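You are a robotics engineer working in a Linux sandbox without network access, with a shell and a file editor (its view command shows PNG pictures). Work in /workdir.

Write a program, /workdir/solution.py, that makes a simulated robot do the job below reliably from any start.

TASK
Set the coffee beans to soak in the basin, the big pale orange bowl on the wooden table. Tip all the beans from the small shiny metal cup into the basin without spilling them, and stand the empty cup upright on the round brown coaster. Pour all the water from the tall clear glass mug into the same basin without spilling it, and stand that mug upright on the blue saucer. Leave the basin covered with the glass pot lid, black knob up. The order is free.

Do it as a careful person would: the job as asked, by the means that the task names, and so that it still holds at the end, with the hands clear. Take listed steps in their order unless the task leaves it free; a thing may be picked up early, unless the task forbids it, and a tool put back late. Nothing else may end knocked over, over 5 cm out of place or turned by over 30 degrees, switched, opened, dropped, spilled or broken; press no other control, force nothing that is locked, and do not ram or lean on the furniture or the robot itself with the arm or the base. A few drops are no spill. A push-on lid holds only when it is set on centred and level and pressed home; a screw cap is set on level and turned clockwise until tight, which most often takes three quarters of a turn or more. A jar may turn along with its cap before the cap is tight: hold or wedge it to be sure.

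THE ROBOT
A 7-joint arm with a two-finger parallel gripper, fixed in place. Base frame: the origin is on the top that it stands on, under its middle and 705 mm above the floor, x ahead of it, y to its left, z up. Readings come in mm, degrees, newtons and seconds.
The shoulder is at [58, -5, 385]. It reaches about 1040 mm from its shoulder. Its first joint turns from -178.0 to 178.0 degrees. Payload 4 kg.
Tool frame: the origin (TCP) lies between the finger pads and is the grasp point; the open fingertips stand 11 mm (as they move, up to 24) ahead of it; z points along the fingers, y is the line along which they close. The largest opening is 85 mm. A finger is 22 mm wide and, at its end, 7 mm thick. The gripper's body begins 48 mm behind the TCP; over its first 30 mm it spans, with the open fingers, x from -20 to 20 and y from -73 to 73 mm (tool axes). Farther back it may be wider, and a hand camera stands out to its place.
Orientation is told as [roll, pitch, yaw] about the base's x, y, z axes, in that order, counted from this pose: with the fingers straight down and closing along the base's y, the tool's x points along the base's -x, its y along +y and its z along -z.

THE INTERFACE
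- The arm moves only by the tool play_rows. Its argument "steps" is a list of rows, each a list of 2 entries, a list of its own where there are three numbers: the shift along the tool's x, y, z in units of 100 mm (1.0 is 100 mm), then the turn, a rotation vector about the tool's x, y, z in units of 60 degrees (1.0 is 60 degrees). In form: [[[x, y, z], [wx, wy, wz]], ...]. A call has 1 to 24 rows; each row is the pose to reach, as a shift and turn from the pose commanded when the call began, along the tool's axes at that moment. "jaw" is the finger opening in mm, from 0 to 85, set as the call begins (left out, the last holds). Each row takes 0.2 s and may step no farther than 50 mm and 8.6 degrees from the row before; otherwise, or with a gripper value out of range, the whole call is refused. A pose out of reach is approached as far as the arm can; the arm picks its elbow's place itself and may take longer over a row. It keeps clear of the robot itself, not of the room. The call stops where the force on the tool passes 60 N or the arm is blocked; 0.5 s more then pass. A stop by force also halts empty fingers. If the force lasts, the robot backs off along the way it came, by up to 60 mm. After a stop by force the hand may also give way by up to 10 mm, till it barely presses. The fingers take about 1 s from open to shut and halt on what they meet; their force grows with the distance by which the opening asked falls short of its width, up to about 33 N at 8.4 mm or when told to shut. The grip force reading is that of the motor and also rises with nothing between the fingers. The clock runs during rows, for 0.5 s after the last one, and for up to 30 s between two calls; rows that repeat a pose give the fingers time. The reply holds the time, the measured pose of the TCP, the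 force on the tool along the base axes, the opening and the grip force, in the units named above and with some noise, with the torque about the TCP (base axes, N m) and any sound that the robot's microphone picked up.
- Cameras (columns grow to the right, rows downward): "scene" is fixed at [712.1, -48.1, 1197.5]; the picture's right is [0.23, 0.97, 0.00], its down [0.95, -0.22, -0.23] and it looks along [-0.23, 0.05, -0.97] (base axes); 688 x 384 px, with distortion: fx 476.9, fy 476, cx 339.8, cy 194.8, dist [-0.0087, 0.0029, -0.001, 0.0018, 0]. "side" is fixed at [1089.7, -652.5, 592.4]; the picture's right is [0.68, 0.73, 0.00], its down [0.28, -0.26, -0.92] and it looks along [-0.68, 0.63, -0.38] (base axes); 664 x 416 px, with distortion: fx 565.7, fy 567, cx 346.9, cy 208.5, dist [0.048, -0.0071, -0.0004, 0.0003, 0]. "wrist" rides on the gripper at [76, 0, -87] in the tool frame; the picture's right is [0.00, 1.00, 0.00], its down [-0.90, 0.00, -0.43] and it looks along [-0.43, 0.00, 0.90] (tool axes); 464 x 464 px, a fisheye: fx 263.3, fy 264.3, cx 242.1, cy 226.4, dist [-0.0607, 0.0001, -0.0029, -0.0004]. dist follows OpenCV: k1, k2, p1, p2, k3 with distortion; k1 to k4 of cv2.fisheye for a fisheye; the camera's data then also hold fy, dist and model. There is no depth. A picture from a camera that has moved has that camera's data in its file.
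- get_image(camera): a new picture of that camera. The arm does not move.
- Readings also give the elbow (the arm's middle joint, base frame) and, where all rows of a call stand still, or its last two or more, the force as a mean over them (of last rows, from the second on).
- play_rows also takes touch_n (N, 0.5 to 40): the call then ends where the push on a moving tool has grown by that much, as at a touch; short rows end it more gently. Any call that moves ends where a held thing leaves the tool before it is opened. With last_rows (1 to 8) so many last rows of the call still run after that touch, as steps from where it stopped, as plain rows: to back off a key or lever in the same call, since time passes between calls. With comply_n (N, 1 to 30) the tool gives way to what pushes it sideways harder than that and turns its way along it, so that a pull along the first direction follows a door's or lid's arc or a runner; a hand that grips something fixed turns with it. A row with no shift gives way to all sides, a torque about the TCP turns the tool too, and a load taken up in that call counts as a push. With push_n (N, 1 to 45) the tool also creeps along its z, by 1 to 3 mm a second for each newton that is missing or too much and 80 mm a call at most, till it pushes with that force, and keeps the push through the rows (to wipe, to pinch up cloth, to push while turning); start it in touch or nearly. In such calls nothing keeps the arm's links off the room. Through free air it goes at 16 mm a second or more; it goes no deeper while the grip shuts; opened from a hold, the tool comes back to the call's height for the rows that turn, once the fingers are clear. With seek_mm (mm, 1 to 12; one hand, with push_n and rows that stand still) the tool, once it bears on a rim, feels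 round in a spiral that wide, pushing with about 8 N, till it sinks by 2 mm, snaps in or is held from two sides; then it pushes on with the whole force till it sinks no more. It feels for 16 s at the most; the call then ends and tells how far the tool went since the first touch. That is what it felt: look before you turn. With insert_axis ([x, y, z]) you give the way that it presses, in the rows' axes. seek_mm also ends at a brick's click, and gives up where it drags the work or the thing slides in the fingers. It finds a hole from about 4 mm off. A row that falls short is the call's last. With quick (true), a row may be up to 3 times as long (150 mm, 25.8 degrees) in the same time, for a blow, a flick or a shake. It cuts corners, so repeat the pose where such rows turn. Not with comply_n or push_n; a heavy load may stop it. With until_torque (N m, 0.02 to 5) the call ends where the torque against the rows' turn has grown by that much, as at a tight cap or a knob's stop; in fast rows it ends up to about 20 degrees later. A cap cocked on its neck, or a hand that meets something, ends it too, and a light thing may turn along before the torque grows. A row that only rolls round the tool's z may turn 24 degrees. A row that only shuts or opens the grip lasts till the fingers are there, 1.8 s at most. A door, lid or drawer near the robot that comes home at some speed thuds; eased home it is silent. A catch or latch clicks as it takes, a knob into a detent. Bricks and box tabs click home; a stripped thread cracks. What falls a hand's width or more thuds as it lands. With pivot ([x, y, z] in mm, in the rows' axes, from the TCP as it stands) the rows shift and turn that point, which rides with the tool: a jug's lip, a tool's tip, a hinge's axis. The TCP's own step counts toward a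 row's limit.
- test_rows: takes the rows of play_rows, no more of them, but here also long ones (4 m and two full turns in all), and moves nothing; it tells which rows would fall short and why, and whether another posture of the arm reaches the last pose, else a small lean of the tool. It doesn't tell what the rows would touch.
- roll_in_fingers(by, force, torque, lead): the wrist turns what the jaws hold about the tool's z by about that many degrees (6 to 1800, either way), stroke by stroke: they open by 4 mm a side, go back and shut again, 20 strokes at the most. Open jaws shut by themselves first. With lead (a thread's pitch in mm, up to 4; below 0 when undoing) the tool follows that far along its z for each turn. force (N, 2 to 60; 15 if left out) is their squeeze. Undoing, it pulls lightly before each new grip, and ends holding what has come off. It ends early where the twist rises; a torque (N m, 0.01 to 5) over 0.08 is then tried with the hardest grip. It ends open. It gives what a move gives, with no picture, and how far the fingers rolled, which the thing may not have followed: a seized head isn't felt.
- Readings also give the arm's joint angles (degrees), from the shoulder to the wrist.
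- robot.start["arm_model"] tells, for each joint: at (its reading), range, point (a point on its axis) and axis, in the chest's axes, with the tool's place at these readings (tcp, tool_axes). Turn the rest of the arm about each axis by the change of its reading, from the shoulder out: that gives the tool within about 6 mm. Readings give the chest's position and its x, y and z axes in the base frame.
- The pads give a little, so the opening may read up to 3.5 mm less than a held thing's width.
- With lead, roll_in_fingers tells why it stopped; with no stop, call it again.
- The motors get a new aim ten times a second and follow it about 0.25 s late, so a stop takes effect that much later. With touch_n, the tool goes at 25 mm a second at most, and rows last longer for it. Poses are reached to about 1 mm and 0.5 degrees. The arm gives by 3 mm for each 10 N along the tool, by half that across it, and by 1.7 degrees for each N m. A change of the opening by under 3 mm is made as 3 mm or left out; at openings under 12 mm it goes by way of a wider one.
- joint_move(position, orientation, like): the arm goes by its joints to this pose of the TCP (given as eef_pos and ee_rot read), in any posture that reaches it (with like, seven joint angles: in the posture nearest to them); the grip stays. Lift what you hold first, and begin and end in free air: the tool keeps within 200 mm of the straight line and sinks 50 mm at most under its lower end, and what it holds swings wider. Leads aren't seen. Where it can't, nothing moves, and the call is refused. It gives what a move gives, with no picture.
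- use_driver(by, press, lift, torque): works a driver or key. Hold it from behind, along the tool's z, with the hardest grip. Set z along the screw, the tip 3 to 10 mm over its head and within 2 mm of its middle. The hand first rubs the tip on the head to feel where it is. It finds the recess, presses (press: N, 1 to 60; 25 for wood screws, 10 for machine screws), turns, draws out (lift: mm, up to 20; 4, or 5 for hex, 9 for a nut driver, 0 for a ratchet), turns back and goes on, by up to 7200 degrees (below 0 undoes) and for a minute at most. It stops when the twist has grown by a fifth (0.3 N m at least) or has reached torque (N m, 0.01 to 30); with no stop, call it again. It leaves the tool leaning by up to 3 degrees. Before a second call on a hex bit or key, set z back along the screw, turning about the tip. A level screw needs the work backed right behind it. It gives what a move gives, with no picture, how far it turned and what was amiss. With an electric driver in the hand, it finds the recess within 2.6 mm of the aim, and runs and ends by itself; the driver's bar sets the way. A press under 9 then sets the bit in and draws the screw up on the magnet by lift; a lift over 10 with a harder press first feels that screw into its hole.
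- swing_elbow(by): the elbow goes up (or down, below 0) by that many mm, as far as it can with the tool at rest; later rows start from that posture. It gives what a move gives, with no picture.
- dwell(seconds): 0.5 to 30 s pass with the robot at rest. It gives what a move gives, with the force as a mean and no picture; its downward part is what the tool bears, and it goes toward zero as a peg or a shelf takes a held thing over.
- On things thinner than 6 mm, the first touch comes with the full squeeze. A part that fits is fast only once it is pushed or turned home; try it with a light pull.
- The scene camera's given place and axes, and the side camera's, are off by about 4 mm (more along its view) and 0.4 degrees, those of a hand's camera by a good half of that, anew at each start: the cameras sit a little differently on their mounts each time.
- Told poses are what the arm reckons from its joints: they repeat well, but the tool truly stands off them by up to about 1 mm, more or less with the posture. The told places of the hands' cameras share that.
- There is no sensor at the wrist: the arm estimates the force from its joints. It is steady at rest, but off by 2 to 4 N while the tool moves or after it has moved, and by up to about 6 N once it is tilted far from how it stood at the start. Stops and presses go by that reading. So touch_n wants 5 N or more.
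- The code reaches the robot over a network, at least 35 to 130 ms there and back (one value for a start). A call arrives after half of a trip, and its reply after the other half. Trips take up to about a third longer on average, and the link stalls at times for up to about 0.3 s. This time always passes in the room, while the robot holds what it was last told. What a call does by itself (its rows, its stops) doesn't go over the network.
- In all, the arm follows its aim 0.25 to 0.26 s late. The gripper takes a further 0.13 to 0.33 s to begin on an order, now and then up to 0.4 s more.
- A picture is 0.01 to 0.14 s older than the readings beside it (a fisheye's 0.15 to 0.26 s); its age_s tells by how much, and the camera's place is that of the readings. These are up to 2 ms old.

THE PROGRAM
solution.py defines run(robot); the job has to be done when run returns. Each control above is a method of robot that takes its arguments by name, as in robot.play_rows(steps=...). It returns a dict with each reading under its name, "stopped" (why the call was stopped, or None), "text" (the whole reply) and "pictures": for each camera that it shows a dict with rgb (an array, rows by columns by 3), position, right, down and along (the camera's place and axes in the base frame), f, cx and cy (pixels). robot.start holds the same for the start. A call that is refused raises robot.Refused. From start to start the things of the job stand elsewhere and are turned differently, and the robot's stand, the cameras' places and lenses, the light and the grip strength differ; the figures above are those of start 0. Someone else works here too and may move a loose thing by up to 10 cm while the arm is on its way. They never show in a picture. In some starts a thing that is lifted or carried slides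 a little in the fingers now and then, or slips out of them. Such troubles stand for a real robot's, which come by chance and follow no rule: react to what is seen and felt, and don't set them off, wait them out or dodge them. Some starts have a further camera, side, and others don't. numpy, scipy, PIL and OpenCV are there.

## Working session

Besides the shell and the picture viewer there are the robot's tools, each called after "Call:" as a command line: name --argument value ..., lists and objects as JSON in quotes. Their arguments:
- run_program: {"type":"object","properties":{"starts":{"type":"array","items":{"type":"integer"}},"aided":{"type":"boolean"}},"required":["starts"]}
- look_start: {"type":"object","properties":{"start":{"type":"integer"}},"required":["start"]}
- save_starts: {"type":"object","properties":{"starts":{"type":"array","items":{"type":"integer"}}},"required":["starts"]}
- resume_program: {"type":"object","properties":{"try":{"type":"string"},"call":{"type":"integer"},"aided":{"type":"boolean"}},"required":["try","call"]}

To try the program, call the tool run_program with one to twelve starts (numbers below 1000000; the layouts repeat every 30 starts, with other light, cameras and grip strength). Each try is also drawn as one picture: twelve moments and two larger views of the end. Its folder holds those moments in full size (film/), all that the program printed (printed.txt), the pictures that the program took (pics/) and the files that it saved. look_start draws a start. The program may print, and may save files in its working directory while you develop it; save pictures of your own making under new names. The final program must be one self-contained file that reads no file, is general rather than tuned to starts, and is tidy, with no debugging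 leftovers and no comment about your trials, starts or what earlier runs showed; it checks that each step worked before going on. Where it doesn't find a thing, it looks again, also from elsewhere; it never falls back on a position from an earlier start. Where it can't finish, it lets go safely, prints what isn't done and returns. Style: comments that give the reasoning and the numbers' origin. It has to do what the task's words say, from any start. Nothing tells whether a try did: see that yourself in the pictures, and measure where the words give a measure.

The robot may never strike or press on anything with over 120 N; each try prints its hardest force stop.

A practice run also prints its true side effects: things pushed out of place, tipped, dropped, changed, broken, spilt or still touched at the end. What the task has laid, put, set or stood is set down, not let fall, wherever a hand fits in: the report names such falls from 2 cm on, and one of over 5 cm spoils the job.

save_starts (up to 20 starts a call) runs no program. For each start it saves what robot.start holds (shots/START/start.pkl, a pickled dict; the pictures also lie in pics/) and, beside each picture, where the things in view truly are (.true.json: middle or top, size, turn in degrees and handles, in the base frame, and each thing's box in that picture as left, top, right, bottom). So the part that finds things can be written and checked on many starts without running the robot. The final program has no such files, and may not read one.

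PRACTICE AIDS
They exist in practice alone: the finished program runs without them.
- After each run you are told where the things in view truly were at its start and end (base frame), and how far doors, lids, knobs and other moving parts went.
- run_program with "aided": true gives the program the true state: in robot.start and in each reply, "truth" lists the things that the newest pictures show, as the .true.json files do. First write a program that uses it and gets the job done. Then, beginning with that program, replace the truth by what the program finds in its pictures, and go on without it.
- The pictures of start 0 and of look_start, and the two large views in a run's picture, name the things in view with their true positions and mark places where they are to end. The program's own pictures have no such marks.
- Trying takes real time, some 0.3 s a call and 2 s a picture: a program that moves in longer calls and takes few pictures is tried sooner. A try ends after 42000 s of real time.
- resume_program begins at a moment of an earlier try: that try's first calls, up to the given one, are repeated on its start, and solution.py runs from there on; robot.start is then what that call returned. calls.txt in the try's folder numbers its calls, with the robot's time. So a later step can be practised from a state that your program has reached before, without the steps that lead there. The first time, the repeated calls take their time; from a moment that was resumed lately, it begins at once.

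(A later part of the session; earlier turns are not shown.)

```bash
cd /workdir; ls; ls runs | tail -20; wc -l src/*; cat build.sh
```

```text
__pycache__
build.sh
data.py
dev
kin0.py
m2.py
mock.py
mont.py
o1.txt
o2.txt
old
pics
runs
shots
show.py
solution.py
src
start0
t.py
t10.py
t11.py
t12.py
t2.py
t3.py
t4.py
t5.py
t6.py
t7.py
t8.py
t9.py
tplan.py
tplan2.py
tv0.py
tv1.py
tv2.py
tv3.py
v
vw.py
012_start23
012_start24
012_start25
012_start26
012_start27
012_start28
012_start29
012_start31
013_start35
013_start40
013_start45
013_start50
013_start56
013_start57
013_start58
013_start59
013_start61
013_start62
013_start64
013_start7
  187 src/10_geometry.py
  356 src/20_planner.py
  143 src/30_arm.py
  163 src/40_vision.py
  184 src/45_things.py
  173 src/50_survey.py
  323 src/60_job.py
 1529 total
#!/bin/sh
cd /workdir; if [ "$1" = dev ]; then cat src/*.py dev/harness.py > solution.py; else cat src/*.py > solution.py; fi; python3 -m py_compile solution.py && wc -l solution.py
```

```bash
cd /workdir; cat src/10_geometry.py src/20_planner.py
```

```text
import itertools
from dataclasses import dataclass, replace

import cv2
import numpy as np
from scipy import ndimage, optimize
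from scipy.spatial.transform import Rotation

# ----------------------------------------------------------------------------------------------
# Geometry. Lengths are in mm and angles in degrees, in the base frame; the table top is z = 0.
# ----------------------------------------------------------------------------------------------

UP = np.array([0.0, 0.0, 1.0])
FINGERS_DOWN = np.diag([-1.0, 1.0, -1.0])  # tool axes at ee_rot = [0, 0, 0]

# Outer radius and height of each thing, measured from pictures. The mug is without its handle.
SIZE = {"basin": (94, 86), "cup": (31.5, 70), "coaster": (48, 6),
        "mug": (39, 150), "saucer": (75, 16), "lid": (107, 56)}
HANDLE_REACH, HANDLE_TOP = 78, 130  # the mug's handle: from the mug's axis, and over its foot
# Where each thing is to end, and how high its foot stands there. The mug stands in the saucer's
# well, and the domed lid's edge hangs a little below the basin's rim.
TARGET = {"cup": "coaster", "mug": "saucer", "lid": "basin"}
SEAT = {"coaster": 6, "saucer": 5, "basin": 86}


def wrap(angle):
    return (np.asarray(angle, float) + 180) % 360 - 180


def heading(angle):
    """Level unit vector(s) at this azimuth."""
    a = np.radians(angle)
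    return np.stack([np.cos(a), np.sin(a), np.zeros_like(a)], -1)


def azimuth(v):
    v = np.asarray(v, float)
    return np.degrees(np.arctan2(v[..., 1], v[..., 0]))


def turn(axis, angle):
    """Rotation matrices about unit axes; both arguments broadcast."""
    v = np.asarray(axis, float) * np.radians(angle)[..., None]
    return Rotation.from_rotvec(v.reshape(-1, 3)).as_matrix().reshape(v.shape + (3,))


def rotvec(R):
    return Rotation.from_matrix(R.reshape(-1, 3, 3)).as_rotvec().reshape(R.shape[:-1])


def apply(R, v):
    return (R @ np.asarray(v, float)[..., None])[..., 0]


def at_height(xy, z):
    return np.array([xy[0], xy[1], z], float)


def distance(a, b):
    """Level distance between places."""
    return np.linalg.norm(np.asarray(a)[..., :2] - np.asarray(b)[..., :2], axis=-1)


def hand_axes(az, dip):
    """Tool axes with the fingers pointing along azimuth az, dip below level, camera on top."""
    level = np.array([[0.0, 0, 1], [0, -1, 0], [1, 0, 0]])
    return turn(UP, az) @ turn([0, 1, 0], dip) @ level


def bearing(R):
    """The azimuth of hand_axes, read from the line along which the fingers close."""
    return azimuth(R[..., 1]) + 90


class Path:
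    """Tool poses p[..., step, 3] and R[..., step, 3, 3]; leading axes hold alternatives."""

    def __init__(self, p, R):
        p, R = np.asarray(p, float), np.asarray(R, float)
        shape = np.broadcast_shapes(p.shape[:-1], R.shape[:-2], (1,))
        self.p, self.R = np.broadcast_to(p, shape + (3,)), np.broadcast_to(R, shape + (3, 3))

    def __len__(self):
        return self.p.shape[-2]

    def __add__(self, other):
        lead = np.broadcast_shapes(self.p.shape[:-2], other.p.shape[:-2])
        p = [np.broadcast_to(a.p, lead + a.p.shape[-2:]) for a in (self, other)]
        R = [np.broadcast_to(a.R, lead + a.R.shape[-3:]) for a in (self, other)]
        return Path(np.concatenate(p, -2), np.concatenate(R, -3))

    def __getitem__(self, steps):
        return Path(self.p[..., steps, :], self.R[..., steps, :, :])

    def pick(self, index):
        return Path(self.p[index], self.R[index])

    def at(self, s):
        """Poses at the fractional steps s."""
        i = np.clip(np.floor(s).astype(int), 0, len(self) - 2)
        a, b, f = self[i], self[i + 1], (s - i)[:, None]
        w = rotvec(b.R @ a.R.swapaxes(-1, -2)) * f
        return Path(a.p + (b.p - a.p) * f, turn(w, np.degrees(1)) @ a.R)

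    def split(self, parts):
        return self.at(np.linspace(0, len(self) - 1, parts * (len(self) - 1) + 1))

    def extent(self):
        """Length and turn of each step."""
        w = rotvec(self[1:].R @ self[:-1].R.swapaxes(-1, -2))
        return (np.linalg.norm(np.diff(self.p, axis=-2), axis=-1),
                np.degrees(np.linalg.norm(w, axis=-1)))


# ----------------------------------------------------------------------------------------------
# The arm's kinematics, to foresee which grasps and pours it can follow to their end.
# ----------------------------------------------------------------------------------------------

class Kinematics:
    def __init__(self, start):
        model = start["arm_model"]
        chest, axes = np.array(start["chest position"]), np.array(start["chest axes"])
        self.zero, self.limits = np.array(model["at"]), np.array(model["range"], float)
        self.points = chest + np.array(model["point"]) @ axes
        self.axes = np.array(model["axis"]) @ axes
        self.axes /= np.linalg.norm(self.axes, axis=1, keepdims=True)
        self.tcp = chest + np.array(model["tcp"]) @ axes
        self.tool = Rotation.from_matrix((np.array(model["tool_axes"]) @ axes).T).as_matrix()
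        self.shoulder = at_height(self.points[0], self.points[1, 2])
        chain = np.array([self.points[1], self.points[3], self.points[5], self.tcp])
        self.upper, self.fore, self.hand = np.linalg.norm(np.diff(chain, axis=0), axis=1)

    def forward(self, q):
        """TCP, tool axes, and each joint's point and axis, for joint angles q[n, 7]."""
        R, t = np.tile(np.eye(3), (len(q), 1, 1)), np.zeros((len(q), 3))
        points, axes = np.empty((2, len(q), 7, 3))
        change = np.radians(q - self.zero)[..., None, None]
        for i in range(7):
            points[:, i], axes[:, i] = R @ self.points[i] + t, R @ self.axes[i]
            K = np.cross(np.eye(3), self.axes[i])
            R = R @ (np.eye(3) + np.sin(change[:, i]) * K + (1 - np.cos(change[:, i])) * (K @ K))
            t = points[:, i] - R @ self.points[i]
        return R @ self.tcp + t, R @ self.tool, points, axes

    def step(self, q, p, R):
        """One least-squares step toward the poses, which is close to how the arm itself moves.

        Also gives the pose error before the step (a radian counts as 300 mm) and the joint
        motion that a unit of tool motion costs, which soars near a singular posture.
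        """
        tcp, tool, points, axes = self.forward(q)
        Jt = np.concatenate([np.cross(axes, tcp[:, None] - points) / 300, axes], -1)
        error = np.concatenate([(p - tcp) / 300, rotvec(R @ tool.swapaxes(1, 2))], -1)
        G = np.linalg.inv(Jt.swapaxes(1, 2) @ Jt + 4e-4 * np.eye(6))
        q = q + np.clip(np.degrees(apply(Jt, apply(G, error))), -40, 40)
        return (np.clip(q, *self.limits.T), 300 * np.linalg.norm(error, axis=1),
                np.sqrt(np.trace(G, axis1=1, axis2=2)))

    def postures(self, p, R):
        """Elbow-up joint angles for poses p[n], R[n], and the index of the pose of each.

        The closed form for a spherical shoulder and wrist gives three leans of the elbow and
        both bends of the wrist; a few steps then take up the small offsets between the links.
        """
        combos = list(itertools.product(range(len(p)), (-35, 0, 35), (1, -1)))
        index, lean, bend = np.array(combos).T
        p, R, y = p[index], R[index], [0, 1, 0]
        u = p - self.hand * R[:, :, 2] - self.shoulder
        d = np.linalg.norm(u, axis=1)
        u /= d[:, None]

        def corner(a, b, opposite):
            return np.degrees(np.arccos(np.clip((a**2 + b**2 - opposite**2) / (2 * a * b), -1, 1)))

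        def zyz(M, sign):
            return (azimuth(M[:, :2, 2] * sign), azimuth(M[:, 2, :2] * sign * [-1, 1]),
                    np.ravel(sign) * np.degrees(np.arccos(np.clip(M[:, 2, 2], -1, 1))))

        q4 = 180 - corner(self.upper, self.fore, d)
        rise = np.degrees(np.arccos(u[:, 2])) - corner(self.upper, d, self.fore)
        upper = turn(u, lean) @ turn(UP, azimuth(u)) @ turn(y, rise)
        q1, q3, q2 = zyz(upper, np.where(rise < 0, -1, 1)[:, None])
        q5, q7, q6 = zyz((upper @ turn(y, q4)).swapaxes(1, 2) @ R @ turn(UP, 180), bend[:, None])
        q = np.clip(np.stack([q1, q2, -q3, q4, -q5, q6, -q7], 1), *self.limits.T)
        for _ in range(6):
            q, error, _ = self.step(q, p, R)
        return q[error < 1], index[error < 1]


# ----------------------------------------------------------------------------------------------
# Planning: many grasps, pours and set-downs are followed through with the kinematics, and the
# one that stays farthest from joint ends, singular postures and obstacles is taken.
# ----------------------------------------------------------------------------------------------

# Balls (x, y, z, radius; tool frame) that cover the open hand, measured from side pictures:
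# fingers, linkage, palm, the box under it, the camera, the white module on top, the wrist.
HAND = np.array([(0, s * y, z, r) for s in (1, -1) for y, z, r in
                 ((48, 4, 14), (55, -25, 18), (55, -52, 23), (55, -78, 23))]
                + [(0, 0, -72, 30), (-34, 0, -102, 31), (82, 0, -97, 23), (54, 27, -150, 31),
                   (54, -27, -150, 31), (0, 0, -270, 50), (0, 0, -310, 65)]
                + [(0, 0, z, 42) for z in (-120, -155, -190, -230)], float)
CAMERA = np.array([76.0, 0, -87])  # the wrist camera in the tool frame
LINK_RADIUS = 55
# The robot's own stand, measured from pictures: its plate, the camera pole and the arm's column.
PLATE_MIDDLE, PLATE_HALF, PLATE_TOP = np.array([22, 43]), np.array([112, 175]), 105
POSTS = [(-50, 165, 32, 1200), (60, 0, 55, 440)]
# Ground farther than this from every known thing may hold other things, up to about this high.
KNOWN_GROUND, CLUTTER_TOP = 170, 240
CEILING = 1000  # the scene camera hangs over the table from about 1100 up
AZIMUTHS = np.arange(-180, 180, 15.0)
LIFT = 30  # a thing is held this far over its seat to check the grip, and before it is set down
LIFTING_REACH = 840  # at about 880 the arm's weight and the full mug's take all the shoulder's torque


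@dataclass
class Grip:
    """How an upright thing is held: fingers dipping by `dip`, the TCP `height` over its foot."""
    name: str
    dip: float
    height: float
    handle: float = None  # azimuth of the handle, from the direction of the fingers
    ahead: float = 0.0  # how far the TCP lies beyond the thing's axis

    def tool(self, foot, axes):
        """Tool poses for poses of the thing, whose x axis runs along the fingers."""
        return Path(foot + apply(axes, [self.ahead, 0, self.height]), axes @ hand_axes(0, self.dip))

    def upright(self, place, az, rise=0):
        return self.tool(place + rise * UP, turn(UP, np.asarray(az)[..., None]))

    def in_tool(self, points):
        """Points given from the thing's foot, in the tool frame."""
        return (np.asarray(points) - [self.ahead, 0, self.height]) @ hand_axes(0, self.dip)

    def after_slide(self, shift, swivel):
        """The grip once the rim has shifted (tool frame) and the thing has swivelled in the pads."""
        top, dip = SIZE[self.name][1], self.dip + swivel
        if self.name == "cup":  # any flatter, the hand would meet the table before the cup does
            dip = max(dip, 22)
        x, _, z = hand_axes(0, dip) @ (self.in_tool(top * UP) + shift)
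        return replace(self, dip=dip, ahead=-x, height=top - z)

    def balls(self):
        """Balls that cover the held thing's outline, in the tool frame."""
        radius, top = SIZE[self.name]
        points = [(radius - 8) * heading(a) + [0, 0, z] for a in range(0, 360, 30)
                  for z in np.linspace(8, top - 8, 1 + top // 35)]
        if self.handle is not None:
            points += [(HANDLE_REACH - 8) * heading(self.handle) + [0, 0, z]
                       for z in (45, 70, 95, HANDLE_TOP - 8)]
        return np.column_stack([self.in_tool(points), np.full(len(points), 10.0)])


# The vessels are held from the side near their centres of mass, so that they don't swivel when
# tipped. The cup's grips dip enough to keep the wrist off the table, the mug's little enough to
# keep the palm off the glass. The lid is held by its knob, with the fingertips just off its dome.
GRIPS = {"cup": [Grip("cup", 25, 42), Grip("cup", 35, 42)],
         "mug": [Grip("mug", 18, 76), Grip("mug", 18, 92)],
         "lid": [Grip("lid", 90, 56), Grip("lid", 65, 57)]}
RIM_GRIPS = [Grip("mug", 25, 143), Grip("mug", 40, 142)]  # over the handle, to turn the mug by
# Nothing leaves either vessel before a tilt of 60 degrees. Beans have left the cup by 110 degrees
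# and water the mug by 100; 20 more make sure.
EMPTY_TILT = {"cup": 110, "mug": 100}
POUR_SIDES = {"cup": range(-60, 61, 30), "mug": range(-90, 91, 30)}  # from the fingers' direction


def place_balls(balls, p, R):
    return p[..., None, :] + balls[:, :3] @ R.swapaxes(-1, -2)


def gap_to_post(points, x, y, radius, top):
    beside = np.hypot(points[..., 0] - x, points[..., 1] - y) - radius
    above = points[..., 2] - top
    return np.where((beside > 0) & (above > 0), np.hypot(beside, above), np.maximum(beside, above))


def shortfall(value, enough):
    """A cost of 0 where the value is enough, growing to 1 as it falls to zero."""
    return np.maximum(1 - value / enough, 0) ** 2


def cheapest(options, keep):
    return sorted(options, key=lambda option: option[0])[:keep]


class Planner:
    def __init__(self, kinematics, where):
        self.kin = kinematics
        self.where = where  # name -> the middle of each thing's foot, kept up by the caller

    def seat(self, target):
        return at_height(self.where[target], SEAT[target])

    def posts(self, ignore):
        """The things as upright cylinders; the lid as its flat glass and its knob."""
        found = []
        for name, (x, y, foot) in self.where.items():
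            if name not in ignore:
                shapes = {"lid": [(SIZE["lid"][0], 28), (20, SIZE["lid"][1])],
                          "mug": [SIZE["mug"], (HANDLE_REACH, HANDLE_TOP)]}.get(name, [SIZE[name]])
                found += [(x, y, radius, foot + top) for radius, top in shapes]
        return found

    def clearance(self, points, radii, ignore):
        """Least gap between the balls and the things on the table or the robot's stand."""
        outside = np.abs(points[..., :2] - PLATE_MIDDLE) - PLATE_HALF
        outside = np.concatenate([outside, points[..., 2:] - PLATE_TOP], -1)
        gap = np.linalg.norm(np.maximum(outside, 0), axis=-1)
        for post in POSTS + self.posts(ignore):
            gap = np.minimum(gap, gap_to_post(points, *post))
        return (gap - radii).min(-1)

    def posture_cost(self, q, ignore=(), load=None):
        """Cost of the postures q[n, 7]; infinite where one is at a joint's end or too near."""
        tcp, tool, joints, _ = self.kin.forward(q)
        hand = place_balls(HAND, tcp, tool)
        fore = joints[:, 5:6] + (joints[:, 3:4] - joints[:, 5:6]) * np.linspace(0.2, 1, 5)[:, None]
        upper = joints[:, 3:4] + (joints[:, 1:2] - joints[:, 3:4]) * np.c_[[0.2, 0.4]]
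        balls = np.concatenate([hand, fore, upper], 1)
        radii = np.concatenate([HAND[:, 3], np.full(7, LINK_RADIUS)])
        gap = np.minimum(self.clearance(balls, radii, ignore), (balls[..., 2] - radii).min(1) + 10)
        gap = np.minimum(gap, CEILING - (balls[..., 2] + radii).max(1))
        if load is not None:
            gap = np.minimum(gap, self.clearance(place_balls(load, tcp, tool), load[:, 3], ignore))
        known = np.array([place[:2] for place in self.where.values()] + [PLATE_MIDDLE])
        astray = distance(balls[:, :, None], known).min(-1) + radii
        depth = np.minimum(astray - KNOWN_GROUND, CLUTTER_TOP - (balls[..., 2] - radii)).max(1)
        margin = np.minimum(q - self.kin.limits[:, 0], self.kin.limits[:, 1] - q).min(1)
        cost = (4 * shortfall(gap, 40) + 4 * shortfall(margin, 25)
                + (np.maximum(depth, 0) / 100) ** 2 + shortfall(joints[:, 3, 2] - 250, 250) * 4)
        return np.where((gap < 4) | (margin < 3), np.inf, cost)

    def follow(self, q, path, ignore=(), load=None):
        """Follow path[n] from the postures q[n]: the postures at the end and the worst cost."""
        lead = np.broadcast_shapes(q.shape[:-1], path.p.shape[:-2], (1,))
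        q, cost = np.broadcast_to(q, lead + (7,)).copy(), np.zeros(lead)
        p = np.broadcast_to(path.p, lead + path.p.shape[-2:])
        R = np.broadcast_to(path.R, lead + path.R.shape[-3:])
        for i in range(len(path)):
            live = np.flatnonzero(np.isfinite(cost))
            if not len(live):
                break
            now = q[live]
            for _ in range(3):
                now, error, effort = self.kin.step(now, p[live, i], R[live, i])
            here = self.posture_cost(now, ignore, load) + (effort / 8) ** 2
            q[live], cost[live] = now, np.maximum(cost[live], np.where(error > 3, np.inf, here))
        return q, cost

    # -- paths ---------------------------------------------------------------------------------

    def swing(self, start, end, steps=12):
        """Paths between poses that differ by a turn about the vertical, curving round the column."""
        f = np.linspace(0, 1, steps + 1)
        a, b = start.p - self.kin.shoulder, end.p - self.kin.shoulder
        sweep = wrap(azimuth(b) - azimuth(a))
        reach = np.hypot(a[..., 0], a[..., 1]) * (1 - f) + np.hypot(b[..., 0], b[..., 1]) * f
        height = a[..., 2] * (1 - f) + b[..., 2] * f
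        p = reach[..., None] * heading(azimuth(a) + sweep * f) + height[..., None] * UP
        yaw = sweep + wrap(bearing(end.R) - bearing(start.R) - sweep)
        return Path(self.kin.shoulder + p, turn(UP, yaw * f) @ start.R)

    def carry(self, grip, start, end):
        """From the pose `start` straight up, where the thing is upright, round, and down to `end`.

        The foot clears by 35 mm the basin and whatever stands within a hand's length of the way.
        """
        way = self.swing(start, end).p.reshape(-1, 3)
        foot = 35 + max([SIZE["basin"][1]] + [
            top for x, y, radius, top in self.posts([grip.name])
            if distance(way, (x, y)).min() < radius + 150])
        a, b = (Path(np.maximum(e.p, [-np.inf, -np.inf, foot + grip.height]),
                     hand_axes(bearing(e.R), grip.dip)) for e in (start, end))
        return (start + a).split(2)[:-1] + self.swing(a, b) + (b + end).split(2)[1:]

    def lift(self, grip, place, az):
        """Two poses: just off the table and drawn in to where the arm can raise it, and lifted."""
        inward = at_height(self.kin.shoulder - place, 0)
        near = place + inward * max(1 - LIFTING_REACH / np.linalg.norm(inward), 0) * (place[2] == 0)
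        return grip.upright(near, az, 4) + grip.upright(near, az, LIFT)

    @staticmethod
    def approach(grip, place, az):
        """Four poses: looking down on the thing, drawn back, 85 mm short of it, and round it."""
        grasp, top = grip.upright(place, az), place[2] + SIZE[grip.name][1]
        ready = Path(grasp.p - 85 * grasp.R[..., 2], grasp.R)
        # From a dip of 45 degrees on, the camera sees straight down past the palm. The view is
        # from 20 mm short of the axis and 180 mm over the top, with the fingers 50 mm above it.
        az = np.asarray(az)[..., None]
        axes = hand_axes(az, max(grip.dip, 45))
        view = Path(at_height(place, top + 180) - 20 * heading(az) - apply(axes, CAMERA), axes)
        back = Path(np.maximum(ready.p, [-np.inf, -np.inf, top + 45]),
                    hand_axes(az, max(grip.dip, 35)))
        return view + back + ready + grasp

    def tipping(self, grip, az, side):
        """Tip the vessel toward `side` of the fingers' direction az, with its lip over the basin.

        The lip stays 25 mm short of the basin's middle, as what leaves it flies on a little, and
        at each tilt it is as low as keeps vessel and hand 14 mm clear of the rim. Gives a pose
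        for every 10 degrees, and the lip's mean height from 70 degrees on, where pouring begins.
        """
        radius, top = SIZE[grip.name]
        tilts = np.arange(0, EMPTY_TILT[grip.name] + 21, 10.0)
        axes = turn(heading(side + 90), tilts)
        feet = -25 * heading(side) - apply(axes, radius * heading(side) + top * UP)
        local = grip.tool(feet, axes)
        balls = np.vstack([HAND, grip.balls()])
        points, room = place_balls(balls, local.p, local.R), balls[:, 3] + 14
        beside = np.maximum(np.hypot(points[..., 0], points[..., 1]) - SIZE["basin"][0], 0)
        over_rim = SIZE["basin"][1] + np.sqrt(np.maximum(room**2 - beside**2, 0))
        lip = (np.where(beside < room, over_rim, room + 15) - points[..., 2]).max(1)
        yaw = turn(UP, np.asarray(az)[..., None])
        feet = self.where["basin"] + apply(yaw, feet + lip[:, None] * UP)
        return grip.tool(feet, yaw @ axes), lip[tilts >= 70].mean()

    # -- choices, each as a list of tuples that begin with their cost, cheapest first ------------

    def overviews(self, place, q):
        """Postures with the camera 430 mm over a place and the hand over all: (cost, posture).

        At a low dip the fingers hide more of the ground; at the end of its reach the arm has to
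        look from short of the place.
        """
        az, dip, short = np.array(list(itertools.product(AZIMUTHS[::2], (45, 65, 85), (20, 100)))).T
        axes = hand_axes(az, dip)
        cameras = at_height(place, 430) - short[:, None] * heading(az)
        postures, index = self.kin.postures(cameras - apply(axes, CAMERA), axes)
        if not len(postures):
            return []
        cost = self.posture_cost(postures) + np.abs(postures - q).max(1) / 100
        cost += (shortfall(dip - 45, 20) / 2 + short / 40)[index]
        return cheapest([(c, posture) for c, posture in zip(cost, postures) if np.isfinite(c)], 4)

    def lookouts(self, grip, q, start, target):
        """Poses near `start` that show the target past the held thing: (cost, pose).

        The camera sees freely along a line 6 degrees above the fingers' direction. To point that
        line downward, a vessel is pitched, though well short of spilling.
        """
        pitches = (0,) if grip.name == "lid" else (30, 45)
        options = np.array(list(itertools.product((-60, -30, 0, 30, 60), pitches, (30, 110))), float)
        axes = hand_axes(bearing(start.R[0]) + options[:, 0], grip.dip + options[:, 1])
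        cameras = start.p[0] + options[:, 2:] * UP + apply(axes, CAMERA)
        sight = apply(axes @ turn([0, 1, 0], -6), UP)
        spot = at_height(self.where[target], SIZE[target][1])
        cameras = spot + sight * (cameras[:, 2:] - spot[2]) / sight[:, 2:]
        poses = Path((cameras - apply(axes, CAMERA))[:, None], axes[:, None])
        way = (start + poses).split(5)
        cost = self.follow(q, way[1:], [grip.name], grip.balls())[1]
        cost += sum(part.sum(1) for part in way.extent()) / 200
        return cheapest([(cost[i], poses.pick(i)) for i in np.flatnonzero(np.isfinite(cost))], 2)

    def grasps(self, grips, azimuths):
        """Ways to reach and lift: (cost, grip, azimuth, first posture, last posture)."""
        found = []
        for grip in grips:
            place = self.where[grip.name]
            path = self.approach(grip, place, azimuths) + self.lift(grip, place, azimuths)
            first, index = self.kin.postures(path.p[:, 0], path.R[:, 0])
            if len(first):
                last, cost = self.follow(first, path.split(2).pick(index), [grip.name])
                found += [(cost[i], grip, azimuths[index[i]], first[i], last[i])
                          for i in np.flatnonzero(np.isfinite(cost))]
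        return cheapest(found, None)

    def pours(self, grip, q, start):
        """Ways to carry from the pose `start` and pour: (cost, azimuth, side, posture over basin)."""
        found = []
        for side in POUR_SIDES[grip.name]:
            if grip.handle is not None and abs(wrap(side - grip.handle)) < 60:
                continue  # the handle would hang under the stream
            tips, lip = self.tipping(grip, AZIMUTHS, side)
            wrists = tips.p - self.kin.hand * tips.R[..., 2] - self.kin.shoulder
            reach = np.linalg.norm(wrists, axis=-1).max(1)
            k = np.flatnonzero(reach < self.kin.upper + self.kin.fore)
            if not len(k):
                continue
            way = self.carry(grip, start, tips[:1].pick(k))
            over, cost = self.follow(q, way[1:], [grip.name], grip.balls())
            cost += self.follow(over, tips.pick(k), [grip.name, "basin"], grip.balls())[1]
            cost += (lip - 100) / 40  # the longer the fall, the more splash
            cost += max(abs(side) - 60, 0) / 30  # tipped sideways, the camera looks past the basin
            cost += way.extent()[1].sum(1) / 300  # less turning on the way is calmer
            found += [(cost[i], AZIMUTHS[k[i]], side, over[i])
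                      for i in np.flatnonzero(np.isfinite(cost))]
        return cheapest(found, 6)

    def set_downs(self, grip, q, start, seat, ignore):
        """Ways to carry from the pose `start` to a seat, set down and leave: (cost, azimuth)."""
        way = self.carry(grip, start, grip.upright(seat, AZIMUTHS, LIFT))
        over, cost = self.follow(q, way[1:], ignore, grip.balls())
        cost += self.follow(over, self.approach(grip, seat, AZIMUTHS)[::-1].split(2), ignore)[1]
        cost += way.extent()[1].sum(1) / 300
        return cheapest([(c, az) for c, az in zip(cost, AZIMUTHS) if np.isfinite(c)], 6)

    def errands(self, name, pour, handle=None):
        """Grasps that go on to a pour, if asked, and a set-down: (cost, grip, azimuth, posture).

        The mug's handle has to point away from the hand: within 55 degrees it stays beyond the
        fingertips, and up to 80 they enter its opening, which is 65 mm high.
        """
        azimuths = AZIMUTHS if handle is None else handle + np.arange(-80, 81, 10.0)
        options = []
        for cost, grip, az, first, lifted in self.grasps(GRIPS[name], azimuths):
            if handle is not None:
                grip = replace(grip, handle=float(wrap(handle - az)))
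                cost += max(abs(grip.handle) - 55, 0) / 20 + (grip.height - 76) / 40
            if cost < 5:
                options.append((cost, grip, az, first, lifted))
        found, target = [], TARGET[name]
        for cost, grip, az, first, lifted in cheapest(options, 30):
            if len(found) >= 16:
                break
            start = self.lift(grip, self.where[name], az)[-1:]
            stages = [(0, lifted, start)] if not pour else [
                (more, over, self.tipping(grip, az_over, side)[0][:1])
                for more, az_over, side, over in self.pours(grip, lifted, start)[:1]]
            for more, q, pose in stages:
                for last, _ in self.set_downs(grip, q, pose, self.seat(target), [name, target])[:1]:
                    found.append((cost + more + last, grip, az, first))
        return cheapest(found, 4)

    def twists(self, handle):
        """Ways to turn the mug on the spot until it can be taken: (cost, grip, az, posture, turn)."""
        place, found = self.where["mug"], []
        wanted = np.array([(c, az) for c, _, az, _, _ in self.grasps(GRIPS["mug"], AZIMUTHS)])
        if not len(wanted):
            return []
        # From 55 to 115 degrees off the fingers' direction, the handle would lie under a finger.
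        offsets = np.r_[np.arange(-50, 51, 10.0), np.arange(120, 241, 10.0)]
        turns = np.r_[np.arange(-120, -10, 10.0), np.arange(20, 121, 10.0)]
        off = np.abs(wrap(handle + turns[:, None] - wanted[:, 1]))
        left = (wanted[:, 0] + np.maximum(off - 50, 0) / 12).min(1) + np.abs(turns) / 100
        for cost, grip, az, first, lifted in self.grasps(RIM_GRIPS, handle - offsets)[:24]:
            grip = replace(grip, handle=float(wrap(handle - az)))
            way = grip.tool(place + 3 * UP, turn(UP, az + np.outer(turns, np.linspace(0, 1, 9))))
            q, more = self.follow(lifted, way, ["mug"], grip.balls())
            leave = self.approach(grip, place, az + turns)[::-1]
            total = cost + np.maximum(more, self.follow(q, leave, ["mug"])[1]) + left
            if np.isfinite(total.min()):
                found.append((total.min(), grip, az, first, turns[total.argmin()]))
        return cheapest(found, 4)
```

```bash
cd /workdir; cat src/30_arm.py src/60_job.py
```

```text
# ----------------------------------------------------------------------------------------------
# Moving the arm.
# ----------------------------------------------------------------------------------------------

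class Setback(Exception):
    """A step did not work; the job looks afresh and tries it again."""


class Arm:
    ROW_TIME, MOST_ROWS = 0.2, 24

    def __init__(self, robot, planner):
        self.robot, self.planner, self.kin = robot, planner, planner.kin
        self.note(robot.start)

    def note(self, reply):
        self.reply = reply
        self.p, self.q = np.array(reply["eef_pos"], float), np.array(reply["joint angles"], float)
        roll_pitch_yaw = Rotation.from_euler("xyz", reply["ee_rot"], degrees=True)
        self.R = roll_pitch_yaw.as_matrix() @ FINGERS_DOWN
        self.gap = reply["finger_gap"]
        return reply["stopped"]

    @property
    def here(self):
        return Path(self.p, self.R)

    def shifted(self, by):
        return Path(self.p + by, self.R)

    def rows(self, path):
        """Poses as rows: shifts in units of 100 mm and turns in units of 60 degrees."""
        shifts = (path.p - self.p) @ self.R / 100
        turns = np.degrees(rotvec(self.R.T @ path.R)) / 60
        return np.stack([shifts, turns], 1).tolist()

    def move(self, path, speed=170, spin=30, **options):
        """Go through the poses at up to `speed` mm/s and `spin` deg/s; tells why it stopped, if so.

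        The arm rests between two calls, so each call eases in and out over two rows.
        """
        path = self.here + path
        length, angle = path.extent()
        clock = np.r_[0, np.cumsum(np.maximum(length / speed, angle / spin) + 1e-6)] / self.ROW_TIME
        calls = int(np.ceil(clock[-1] / (self.MOST_ROWS - 2)))
        count = int(np.ceil(clock[-1] / calls)) + 2
        pace = np.minimum(np.minimum(np.arange(count), np.arange(count)[::-1]) + 1, 3)
        for call in range(calls):
            times = (call + np.cumsum(pace) / pace.sum()) * clock[-1] / calls
            part = path.at(np.interp(times, clock, np.arange(len(path))))
            stopped = self.note(self.robot.play_rows(steps=self.rows(part), **options))
            if stopped:
                return stopped
        return None

    def go(self, path, **options):
        """A move that has to arrive."""
        stopped = self.move(path, **options)
        length, angle = (self.here + path[-1:]).extent()
        if stopped or length[0] > 8 or angle[0] > 4:
            raise Setback(f"a move fell short ({stopped or 'out of reach'})")

    def can_follow(self, path):
        """Ask the arm whether it could go through these poses, thinned out to one call's rows."""
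        steps = np.unique(np.linspace(0, len(path) - 1, self.MOST_ROWS).round().astype(int))
        try:
            reply = self.robot.test_rows(steps=self.rows(path[steps]))
        except self.robot.Refused:
            return False
        return "every row is in reach" in reply["text"]

    def jaw(self, opening):
        """Set the fingers; seven rows at rest cover their delay and about 1 s of travel."""
        rest = [[[0, 0, 0], [0, 0, 0]]] * 7
        self.note(self.robot.play_rows(steps=rest, jaw=opening))
        return self.gap

    def rise(self, height):
        if self.p[2] < height - 10:
            self.move(self.shifted((height - self.p[2]) * UP), speed=120)

    def rest(self, seconds):
        self.note(self.robot.dwell(seconds=seconds))

    def travel(self, goal):
        """Take the empty hand to the posture `goal` by the joints; tells whether there is a way.

        The routes weighed rise at either end or not, and pass half way with the shoulder and the
        elbow as they come or set to hold the hand higher.
        """
        def lifted(q):
            p, R = self.kin.forward(q[None])[:2]
            p = p + max(380 - p[0, 2], 0) * UP
            for _ in range(6):
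                q = self.kin.step(q.reshape(1, 7), p, R)[0][0]
            return q

        routes = []
        for a, b in itertools.product((self.q, lifted(self.q)), (goal, lifted(goal))):
            half = (a + b) / 2
            middles = [half - [0, back, 0, bend, 0, 0, 0]
                       for back in (12, 25, 40) for bend in (-25, 0, 25)]
            middles += [np.r_[half[0], 10, 0, 85, half[4:]]]
            routes += [[self.q, a, *middle, b, goal] for middle in [[]] + [[m] for m in middles]]

        def cost(corners):
            legs = [(u, v) for u, v in zip(corners, corners[1:]) if np.abs(v - u).max() > 1]
            q = np.vstack([goal] + [np.linspace(u, v, 16)[1:] for u, v in legs])
            heights = self.kin.forward(q)[0][:, 2]
            sag = max(min(self.p[2], heights[0], 280) - heights.min(), 0)
            return (self.planner.posture_cost(q).max() + sag / 10
                    + sum(0.2 + np.abs(v - u).max() / 200 for u, v in legs))

        costs = [cost(route) for route in routes]
        if not np.isfinite(min(costs)):
            return False
        route = routes[int(np.argmin(costs))]
        for u, v in zip(route, route[1:]):
            self.joint_leg(u, v)
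        return True

    def joint_leg(self, start, goal):
        """joint_move allows a bow of 200 mm and a sag of 50, so wide swings are halved."""
        if np.abs(goal - start).max() < 1:
            return
        tcp, tool = self.kin.forward(np.linspace(start, goal, 12))[:2]
        bow = np.linalg.norm(tcp - np.linspace(tcp[0], tcp[-1], 12), axis=1).max()
        if bow < 130 and tcp[:, 2].min() > min(tcp[0, 2], tcp[-1, 2]) - 30:
            angles = Rotation.from_matrix(tool[-1] @ FINGERS_DOWN).as_euler("xyz", degrees=True)
            try:
                stopped = self.note(self.robot.joint_move(
                    position=tcp[-1].tolist(), orientation=angles.tolist(), like=goal.tolist()))
            except self.robot.Refused as refusal:
                if np.abs(goal - start).max() < 40:
                    raise Setback(f"the arm refused a move ({refusal})")
            else:
                if stopped:
                    raise Setback(f"a move fell short ({stopped})")
                return
        self.joint_leg(start, (start + goal) / 2)
        self.joint_leg((start + goal) / 2, goal)


# ----------------------------------------------------------------------------------------------
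# The job.
# ----------------------------------------------------------------------------------------------

WIDTH = {"cup": 60.5, "mug": 78, "lid": 41.4}  # what the opening reads with the thing held
# How far off its target's middle a thing may stand: the cup's foot then lies wholly on the
# coaster, the mug's in the saucer's well, and the lid's edge outside the basin's rim.
ON_TARGET = {"cup": 12, "mug": 9, "lid": 10}


class Job(Survey):
    def __init__(self, robot):
        super().__init__(robot)
        self.taken = None  # the Grip as it was when the fingers closed
        self.way_back = None  # the path that rights a tipped vessel
        self.doubts = set()

    def full(self, name):
        return name != "lid" and name not in self.emptied

    def done(self, name):
        return (name in self.standing() and not self.full(name) and self.where[name][2] > 0
                and distance(self.where[name], self.where[TARGET[name]]) < ON_TARGET[name])

    def first_time(self, *doubt):
        """A weak sign of trouble is followed up once; if it comes again, it was the sign's fault."""
        new = doubt not in self.doubts
        self.doubts.add(doubt)
        return new

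    # -- checks --------------------------------------------------------------------------------

    def check_still_there(self, name, picture, slack):
        """A last look from the side, where only a match away from the known place counts.

        The mug shows by its water, whose unknown level blurs its place along the line of sight.
        """
        mark, along = ("water", 55) if name == "mug" else (None, slack + 6)
        score, place = self.search(name, picture, self.where[name], mark=mark)
        off = place - self.where[name]
        if abs(off @ self.arm.R[:, 1]) > slack or np.linalg.norm(off) > along:
            if score > 0.8 or score > 0.5 and self.first_time("moved", name):
                self.where[name] = place
                raise self.moved(name)

    def check_width(self):
        if abs(self.arm.gap - WIDTH[self.held.name]) > 5:
            raise Setback(f"the {self.held.name} has slipped out")

    def check_grip(self):
        """See how the thing lies in the fingers now, and give the picture for other uses."""
        self.check_width()
        picture = self.wrist_picture()
        if self.held.name in RIM:
            *shift, swivel = fit_rim(picture, self.arm.here, self.held, 2)
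            swivel *= abs(swivel) > 5  # the fit scatters by about 3 mm and 4 degrees
            if swivel or np.linalg.norm(shift) > 4:
                self.held = self.held.after_slide(shift, swivel)
        return picture

    def check_firm(self):
        """A full vessel that has slid far could swivel or drop as it is tipped: take it afresh."""
        now, then = self.held, self.taken
        slide = np.hypot(now.ahead, now.height - then.height)
        if self.full(now.name) and (slide > 16 or abs(now.dip - then.dip) > 16):
            self.recover()
            self.put_back()
            raise Setback(f"the {now.name} has slid in the fingers")

    def confirm(self, target):
        """Measure the target past the load; through the lid's glass, that needs no move."""
        arm, start, planned = self.arm, self.arm.here, self.where[target]
        found = self.held.name == "lid" and self.locate(target, self.check_grip())
        for _, pose in [] if found else self.planner.lookouts(self.held, arm.q, start, target):
            arm.go(pose)
            found = self.locate(target, self.check_grip())
            arm.go(start)
            if found:
                break
        if not found and self.first_time("unseen", target):
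            raise self.lost(target)
        if distance(planned, self.where[target]) > SLACK:
            raise self.moved(target)

    # -- taking and leaving --------------------------------------------------------------------

    def grasp(self, options):
        """Carry out the first grasp (cost, grip, azimuth, posture, ...) that the arm can get to."""
        arm = self.arm
        option = next((option for option in options if arm.travel(option[3])), None)
        if option is None:
            raise Setback("there is no way to grasp")
        grip, az = option[1:3]
        name, planned, picture = grip.name, self.where[grip.name], self.wrist_picture()
        if not self.locate(name, picture):
            raise self.lost(name)
        if self.done(name):
            raise Setback(f"the {name} stands well after all")
        way = self.planner.approach(grip, self.where[name], az)
        if (distance(planned, self.where[name]) > SLACK
                or np.isinf(self.planner.follow(arm.q, way.split(2), [name])[1][0])):
            raise self.moved(name)
        if name == "mug":
            self.handle = handle_direction(picture, self.where[name], self.handle)
            if abs(wrap(self.handle - az - grip.handle)) > 12:
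                raise Setback("the mug's handle points another way")
        arm.go(way[1:3])
        self.check_still_there(name, self.wrist_picture(), 9)
        if arm.move(way[3:], speed=40, touch_n=8):
            self.unsure.add(name)
            raise Setback(f"the hand met something on its way round the {name}")
        if abs(arm.jaw(0) - WIDTH[name]) > 5:
            self.unsure.add(name)
            raise Setback(f"the fingers missed the {name}")
        self.held = self.taken = grip
        if name == "cup" and not self.wrist_shift.any():
            # Centred by the fingers and still standing, its rim shows the wrist camera's error.
            self.wrist_shift = -np.clip(fit_rim(self.wrist_picture(), arm.here, grip, 8)[:3], -8, 8)
        return option

    def turn_mug(self):
        """Turn the mug where it stands, just off the table, so that its handle points away."""
        _, grip, az, _, by = self.grasp(self.planner.twists(self.handle))
        place = self.where["mug"]
        turns = turn(UP, az + np.linspace(0, by, 9))
        self.arm.go(grip.tool(place + 3 * UP, turns), speed=20, spin=25)
        self.touch_down(place, az + by)
        self.arm.go(self.let_go(place, az + by), speed=100)

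    def pick_up(self, name):
        for turns_left in (3, 2, 1, 0):
            options = self.planner.errands(name, self.full(name), self.handle if name == "mug" else None)
            if options or name != "mug" or not turns_left:
                break
            self.turn_mug()
        _, grip, az, _ = self.grasp(options)
        way = self.planner.lift(grip, self.where[name], az)
        self.where[name] = at_height(way.p[-1], self.where[name][2])
        self.arm.go(way, speed=40)

    def carry_over(self, seat, ignore):
        """Carry what is held to high over a seat; gives the azimuth to set it down with."""
        grip, arm = self.held, self.arm
        for _, az in self.planner.set_downs(grip, arm.q, arm.here, seat, ignore):
            way = self.planner.carry(grip, arm.here, grip.upright(seat, az, LIFT))
            if arm.can_follow(way):
                arm.go(way[:-2])
                return az
        raise Setback(f"there is no way to set the {grip.name} down")

    def come_down(self, seat, az):
        """Lower what is held from the carrying height till it is borne; see touch_down."""
        above = self.held.upright(seat, az, LIFT)
        self.arm.go(self.planner.carry(self.held, self.arm.here, above)[-2:], speed=100)
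        grip = self.held
        self.check_grip()
        if self.held != grip:
            self.arm.go(self.held.upright(seat, az, LIFT), speed=60)
        return self.touch_down(seat, az)

    def touch_down(self, seat, az):
        """Sink slowly till what is held is borne; gives how far over the seat that is."""
        grip, arm = self.held, self.arm
        for _ in range(3):  # the force reading may jump in free air, so a high touch is repeated
            before = arm.p[2]
            if not arm.move(grip.upright(seat, az, -14), speed=12, touch_n=6):
                raise Setback(f"nothing bears the {grip.name}")
            self.check_width()
            high = arm.p[2] - grip.height - seat[2]
            if high < 6 or before - arm.p[2] < 2:
                break
        return high

    def let_go(self, seat, az):
        """Open the fingers; gives the way out, which ends looking down on the thing."""
        grip, self.held = self.held, None
        self.arm.jaw(85)
        self.where[grip.name] = seat
        if grip.handle is not None:
            self.handle = az + grip.handle
        way = self.planner.approach(grip, seat, az)[::-1]
        return Path(way.p + (self.arm.p - way.p[0]), way.R)[1:]

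    def put_back(self):
        """Stand what is held where it was taken from."""
        name = self.held.name
        place = self.where[name]
        az = self.carry_over(place, [name] + [TARGET[name]] * bool(place[2]))
        self.come_down(place, az)
        self.arm.go(self.let_go(place, az), speed=100)

    # -- the steps of the task -----------------------------------------------------------------

    def pour(self):
        name, arm, planner = self.held.name, self.arm, self.planner
        for _, az, side, _ in planner.pours(self.held, arm.q, arm.here):
            tips = planner.tipping(self.held, az, side)[0]
            way = planner.carry(self.held, arm.here, tips[:1])
            if arm.can_follow(way + tips):
                break
        else:
            self.put_back()
            raise Setback(f"there is no way to pour from the {name} as it was held")
        arm.go(way[:-2])
        self.confirm("basin")
        self.check_firm()
        tips = planner.tipping(self.held, az, side)[0]
        self.way_back = tips[::-1]
        arm.go(tips[:6], spin=20)  # to 50 degrees, for a last look before anything leaves
        self.check_still_there("basin", self.check_grip(), 20)
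        self.check_firm()
        tips = planner.tipping(self.held, az, side)[0]
        self.way_back = tips[::-1]
        arm.go(tips[6:], spin=8)  # slowly, so that it trickles rather than gushes
        arm.rest(1.5)
        if name == "cup":
            self.check_width()
            empty = not beans_left(self.wrist_picture(), arm.here, self.held)
        else:  # water cannot stay in a mug that is seen to be tipped so far
            self.check_grip()
            axis = arm.R @ hand_axes(0, self.held.dip)[2]
            empty = axis[2] < np.cos(np.radians(EMPTY_TILT[name] + 8))
        if not empty:
            if self.first_time("not empty", name):
                raise Setback(f"the {name} is not yet empty")
            print(f"Not done: something seems to be left in the {name}.")
        self.emptied.add(name)
        arm.go(self.way_back)
        self.way_back = None

    def put_on_target(self):
        name, arm = self.held.name, self.arm
        target = TARGET[name]
        az = self.carry_over(self.planner.seat(target), [name, target])
        self.confirm(target)
        seat = self.planner.seat(target)
        if self.come_down(seat, az) > 7 and self.first_time("high", name):
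            raise Setback(f"the {name} met something over the {target}")
        way = self.let_go(seat, az)
        arm.go(way[:1], speed=80)
        if name != "lid":  # the lid's edge would be taken for the basin's
            picture = self.wrist_picture()
            if name == "cup":
                picture.hide([cylinder_points(seat, 34, seat[2] + np.array([0, 72]))])
            self.locate(target, picture)
        arm.go(way[1:], speed=120)
        if not self.locate(name, self.wrist_picture()):
            self.unsure.add(name)
            raise Setback(f"the {name} is not where it was set down")
        if not self.done(name):
            raise Setback(f"the {name} stands off the middle of the {target}")

    def recover(self):
        """Get to a safe state: what is held upright and lifted, or else the hand open and clear."""
        arm = self.arm
        if self.held and abs(arm.jaw(0) - WIDTH[self.held.name]) > 5:
            name, self.held = self.held.name, None
            seat = self.planner.seat(TARGET[name])
            over_seat = distance(arm.p, seat) < SIZE[TARGET[name]][0]
            self.where[name] = at_height(arm.p, seat[2] if over_seat else 0)
            self.unsure.add(name)
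        if self.way_back:
            nearest = np.abs(rotvec(self.way_back.R @ arm.R.T)).sum(1).argmin()
            arm.move(self.way_back[nearest:])
            self.way_back = None
        if not self.held and arm.gap < 80:
            arm.jaw(85)
        if not self.held and arm.p[2] < 200:
            arm.move(arm.shifted(-70 * arm.R[:, 2]), speed=60)
        arm.rise(260)
        if self.held:
            arm.move(Path(arm.p, hand_axes(bearing(arm.R), self.held.dip)))

    def attempt(self, step, *arguments):
        """Tells whether a step worked; if not, gets ready for another go."""
        try:
            step(*arguments)
            return True
        except (Setback, self.robot.Refused) as setback:
            print(f"Setback: {setback}.")
            self.recover()
            return False

    def errand(self, name):
        """Empty a vessel into the basin and stand it on its target, or put the lid on."""
        finished = self.emptied - {name}
        self.survey(set(SIZE) - finished - {TARGET[other] for other in finished})
        if self.done(name):
            return
        if not self.held:
            self.pick_up(name)
        self.check_grip()
        self.check_firm()
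        if self.full(name):
            self.pour()
        self.put_on_target()

    def review(self):
        """See that all still stands; this also leaves the hand high and clear."""
        if "mug" in self.standing():
            self.inspect("mug")
        self.survey(set(SIZE))


def run(robot):
    job = Job(robot)
    for _ in range(3):  # later rounds take up what went wrong or was disturbed meanwhile
        for name in TARGET:
            if not job.done(name) and (name != "lid" or len(job.emptied) == 2):
                any(job.attempt(job.errand, name) for _ in range(6))
            if job.held and not any(job.attempt(job.put_back) for _ in range(3) if job.held):
                break
        job.attempt(job.review)
        if job.held or all(job.done(name) for name in TARGET):
            break
    job.recover()
    for name, target in TARGET.items():
        if job.full(name):
            print(f"Not done: the {name} has not been emptied into the basin.")
        if not job.done(name):
            print(f"Not done: the {name} is not on the {target}.")
```

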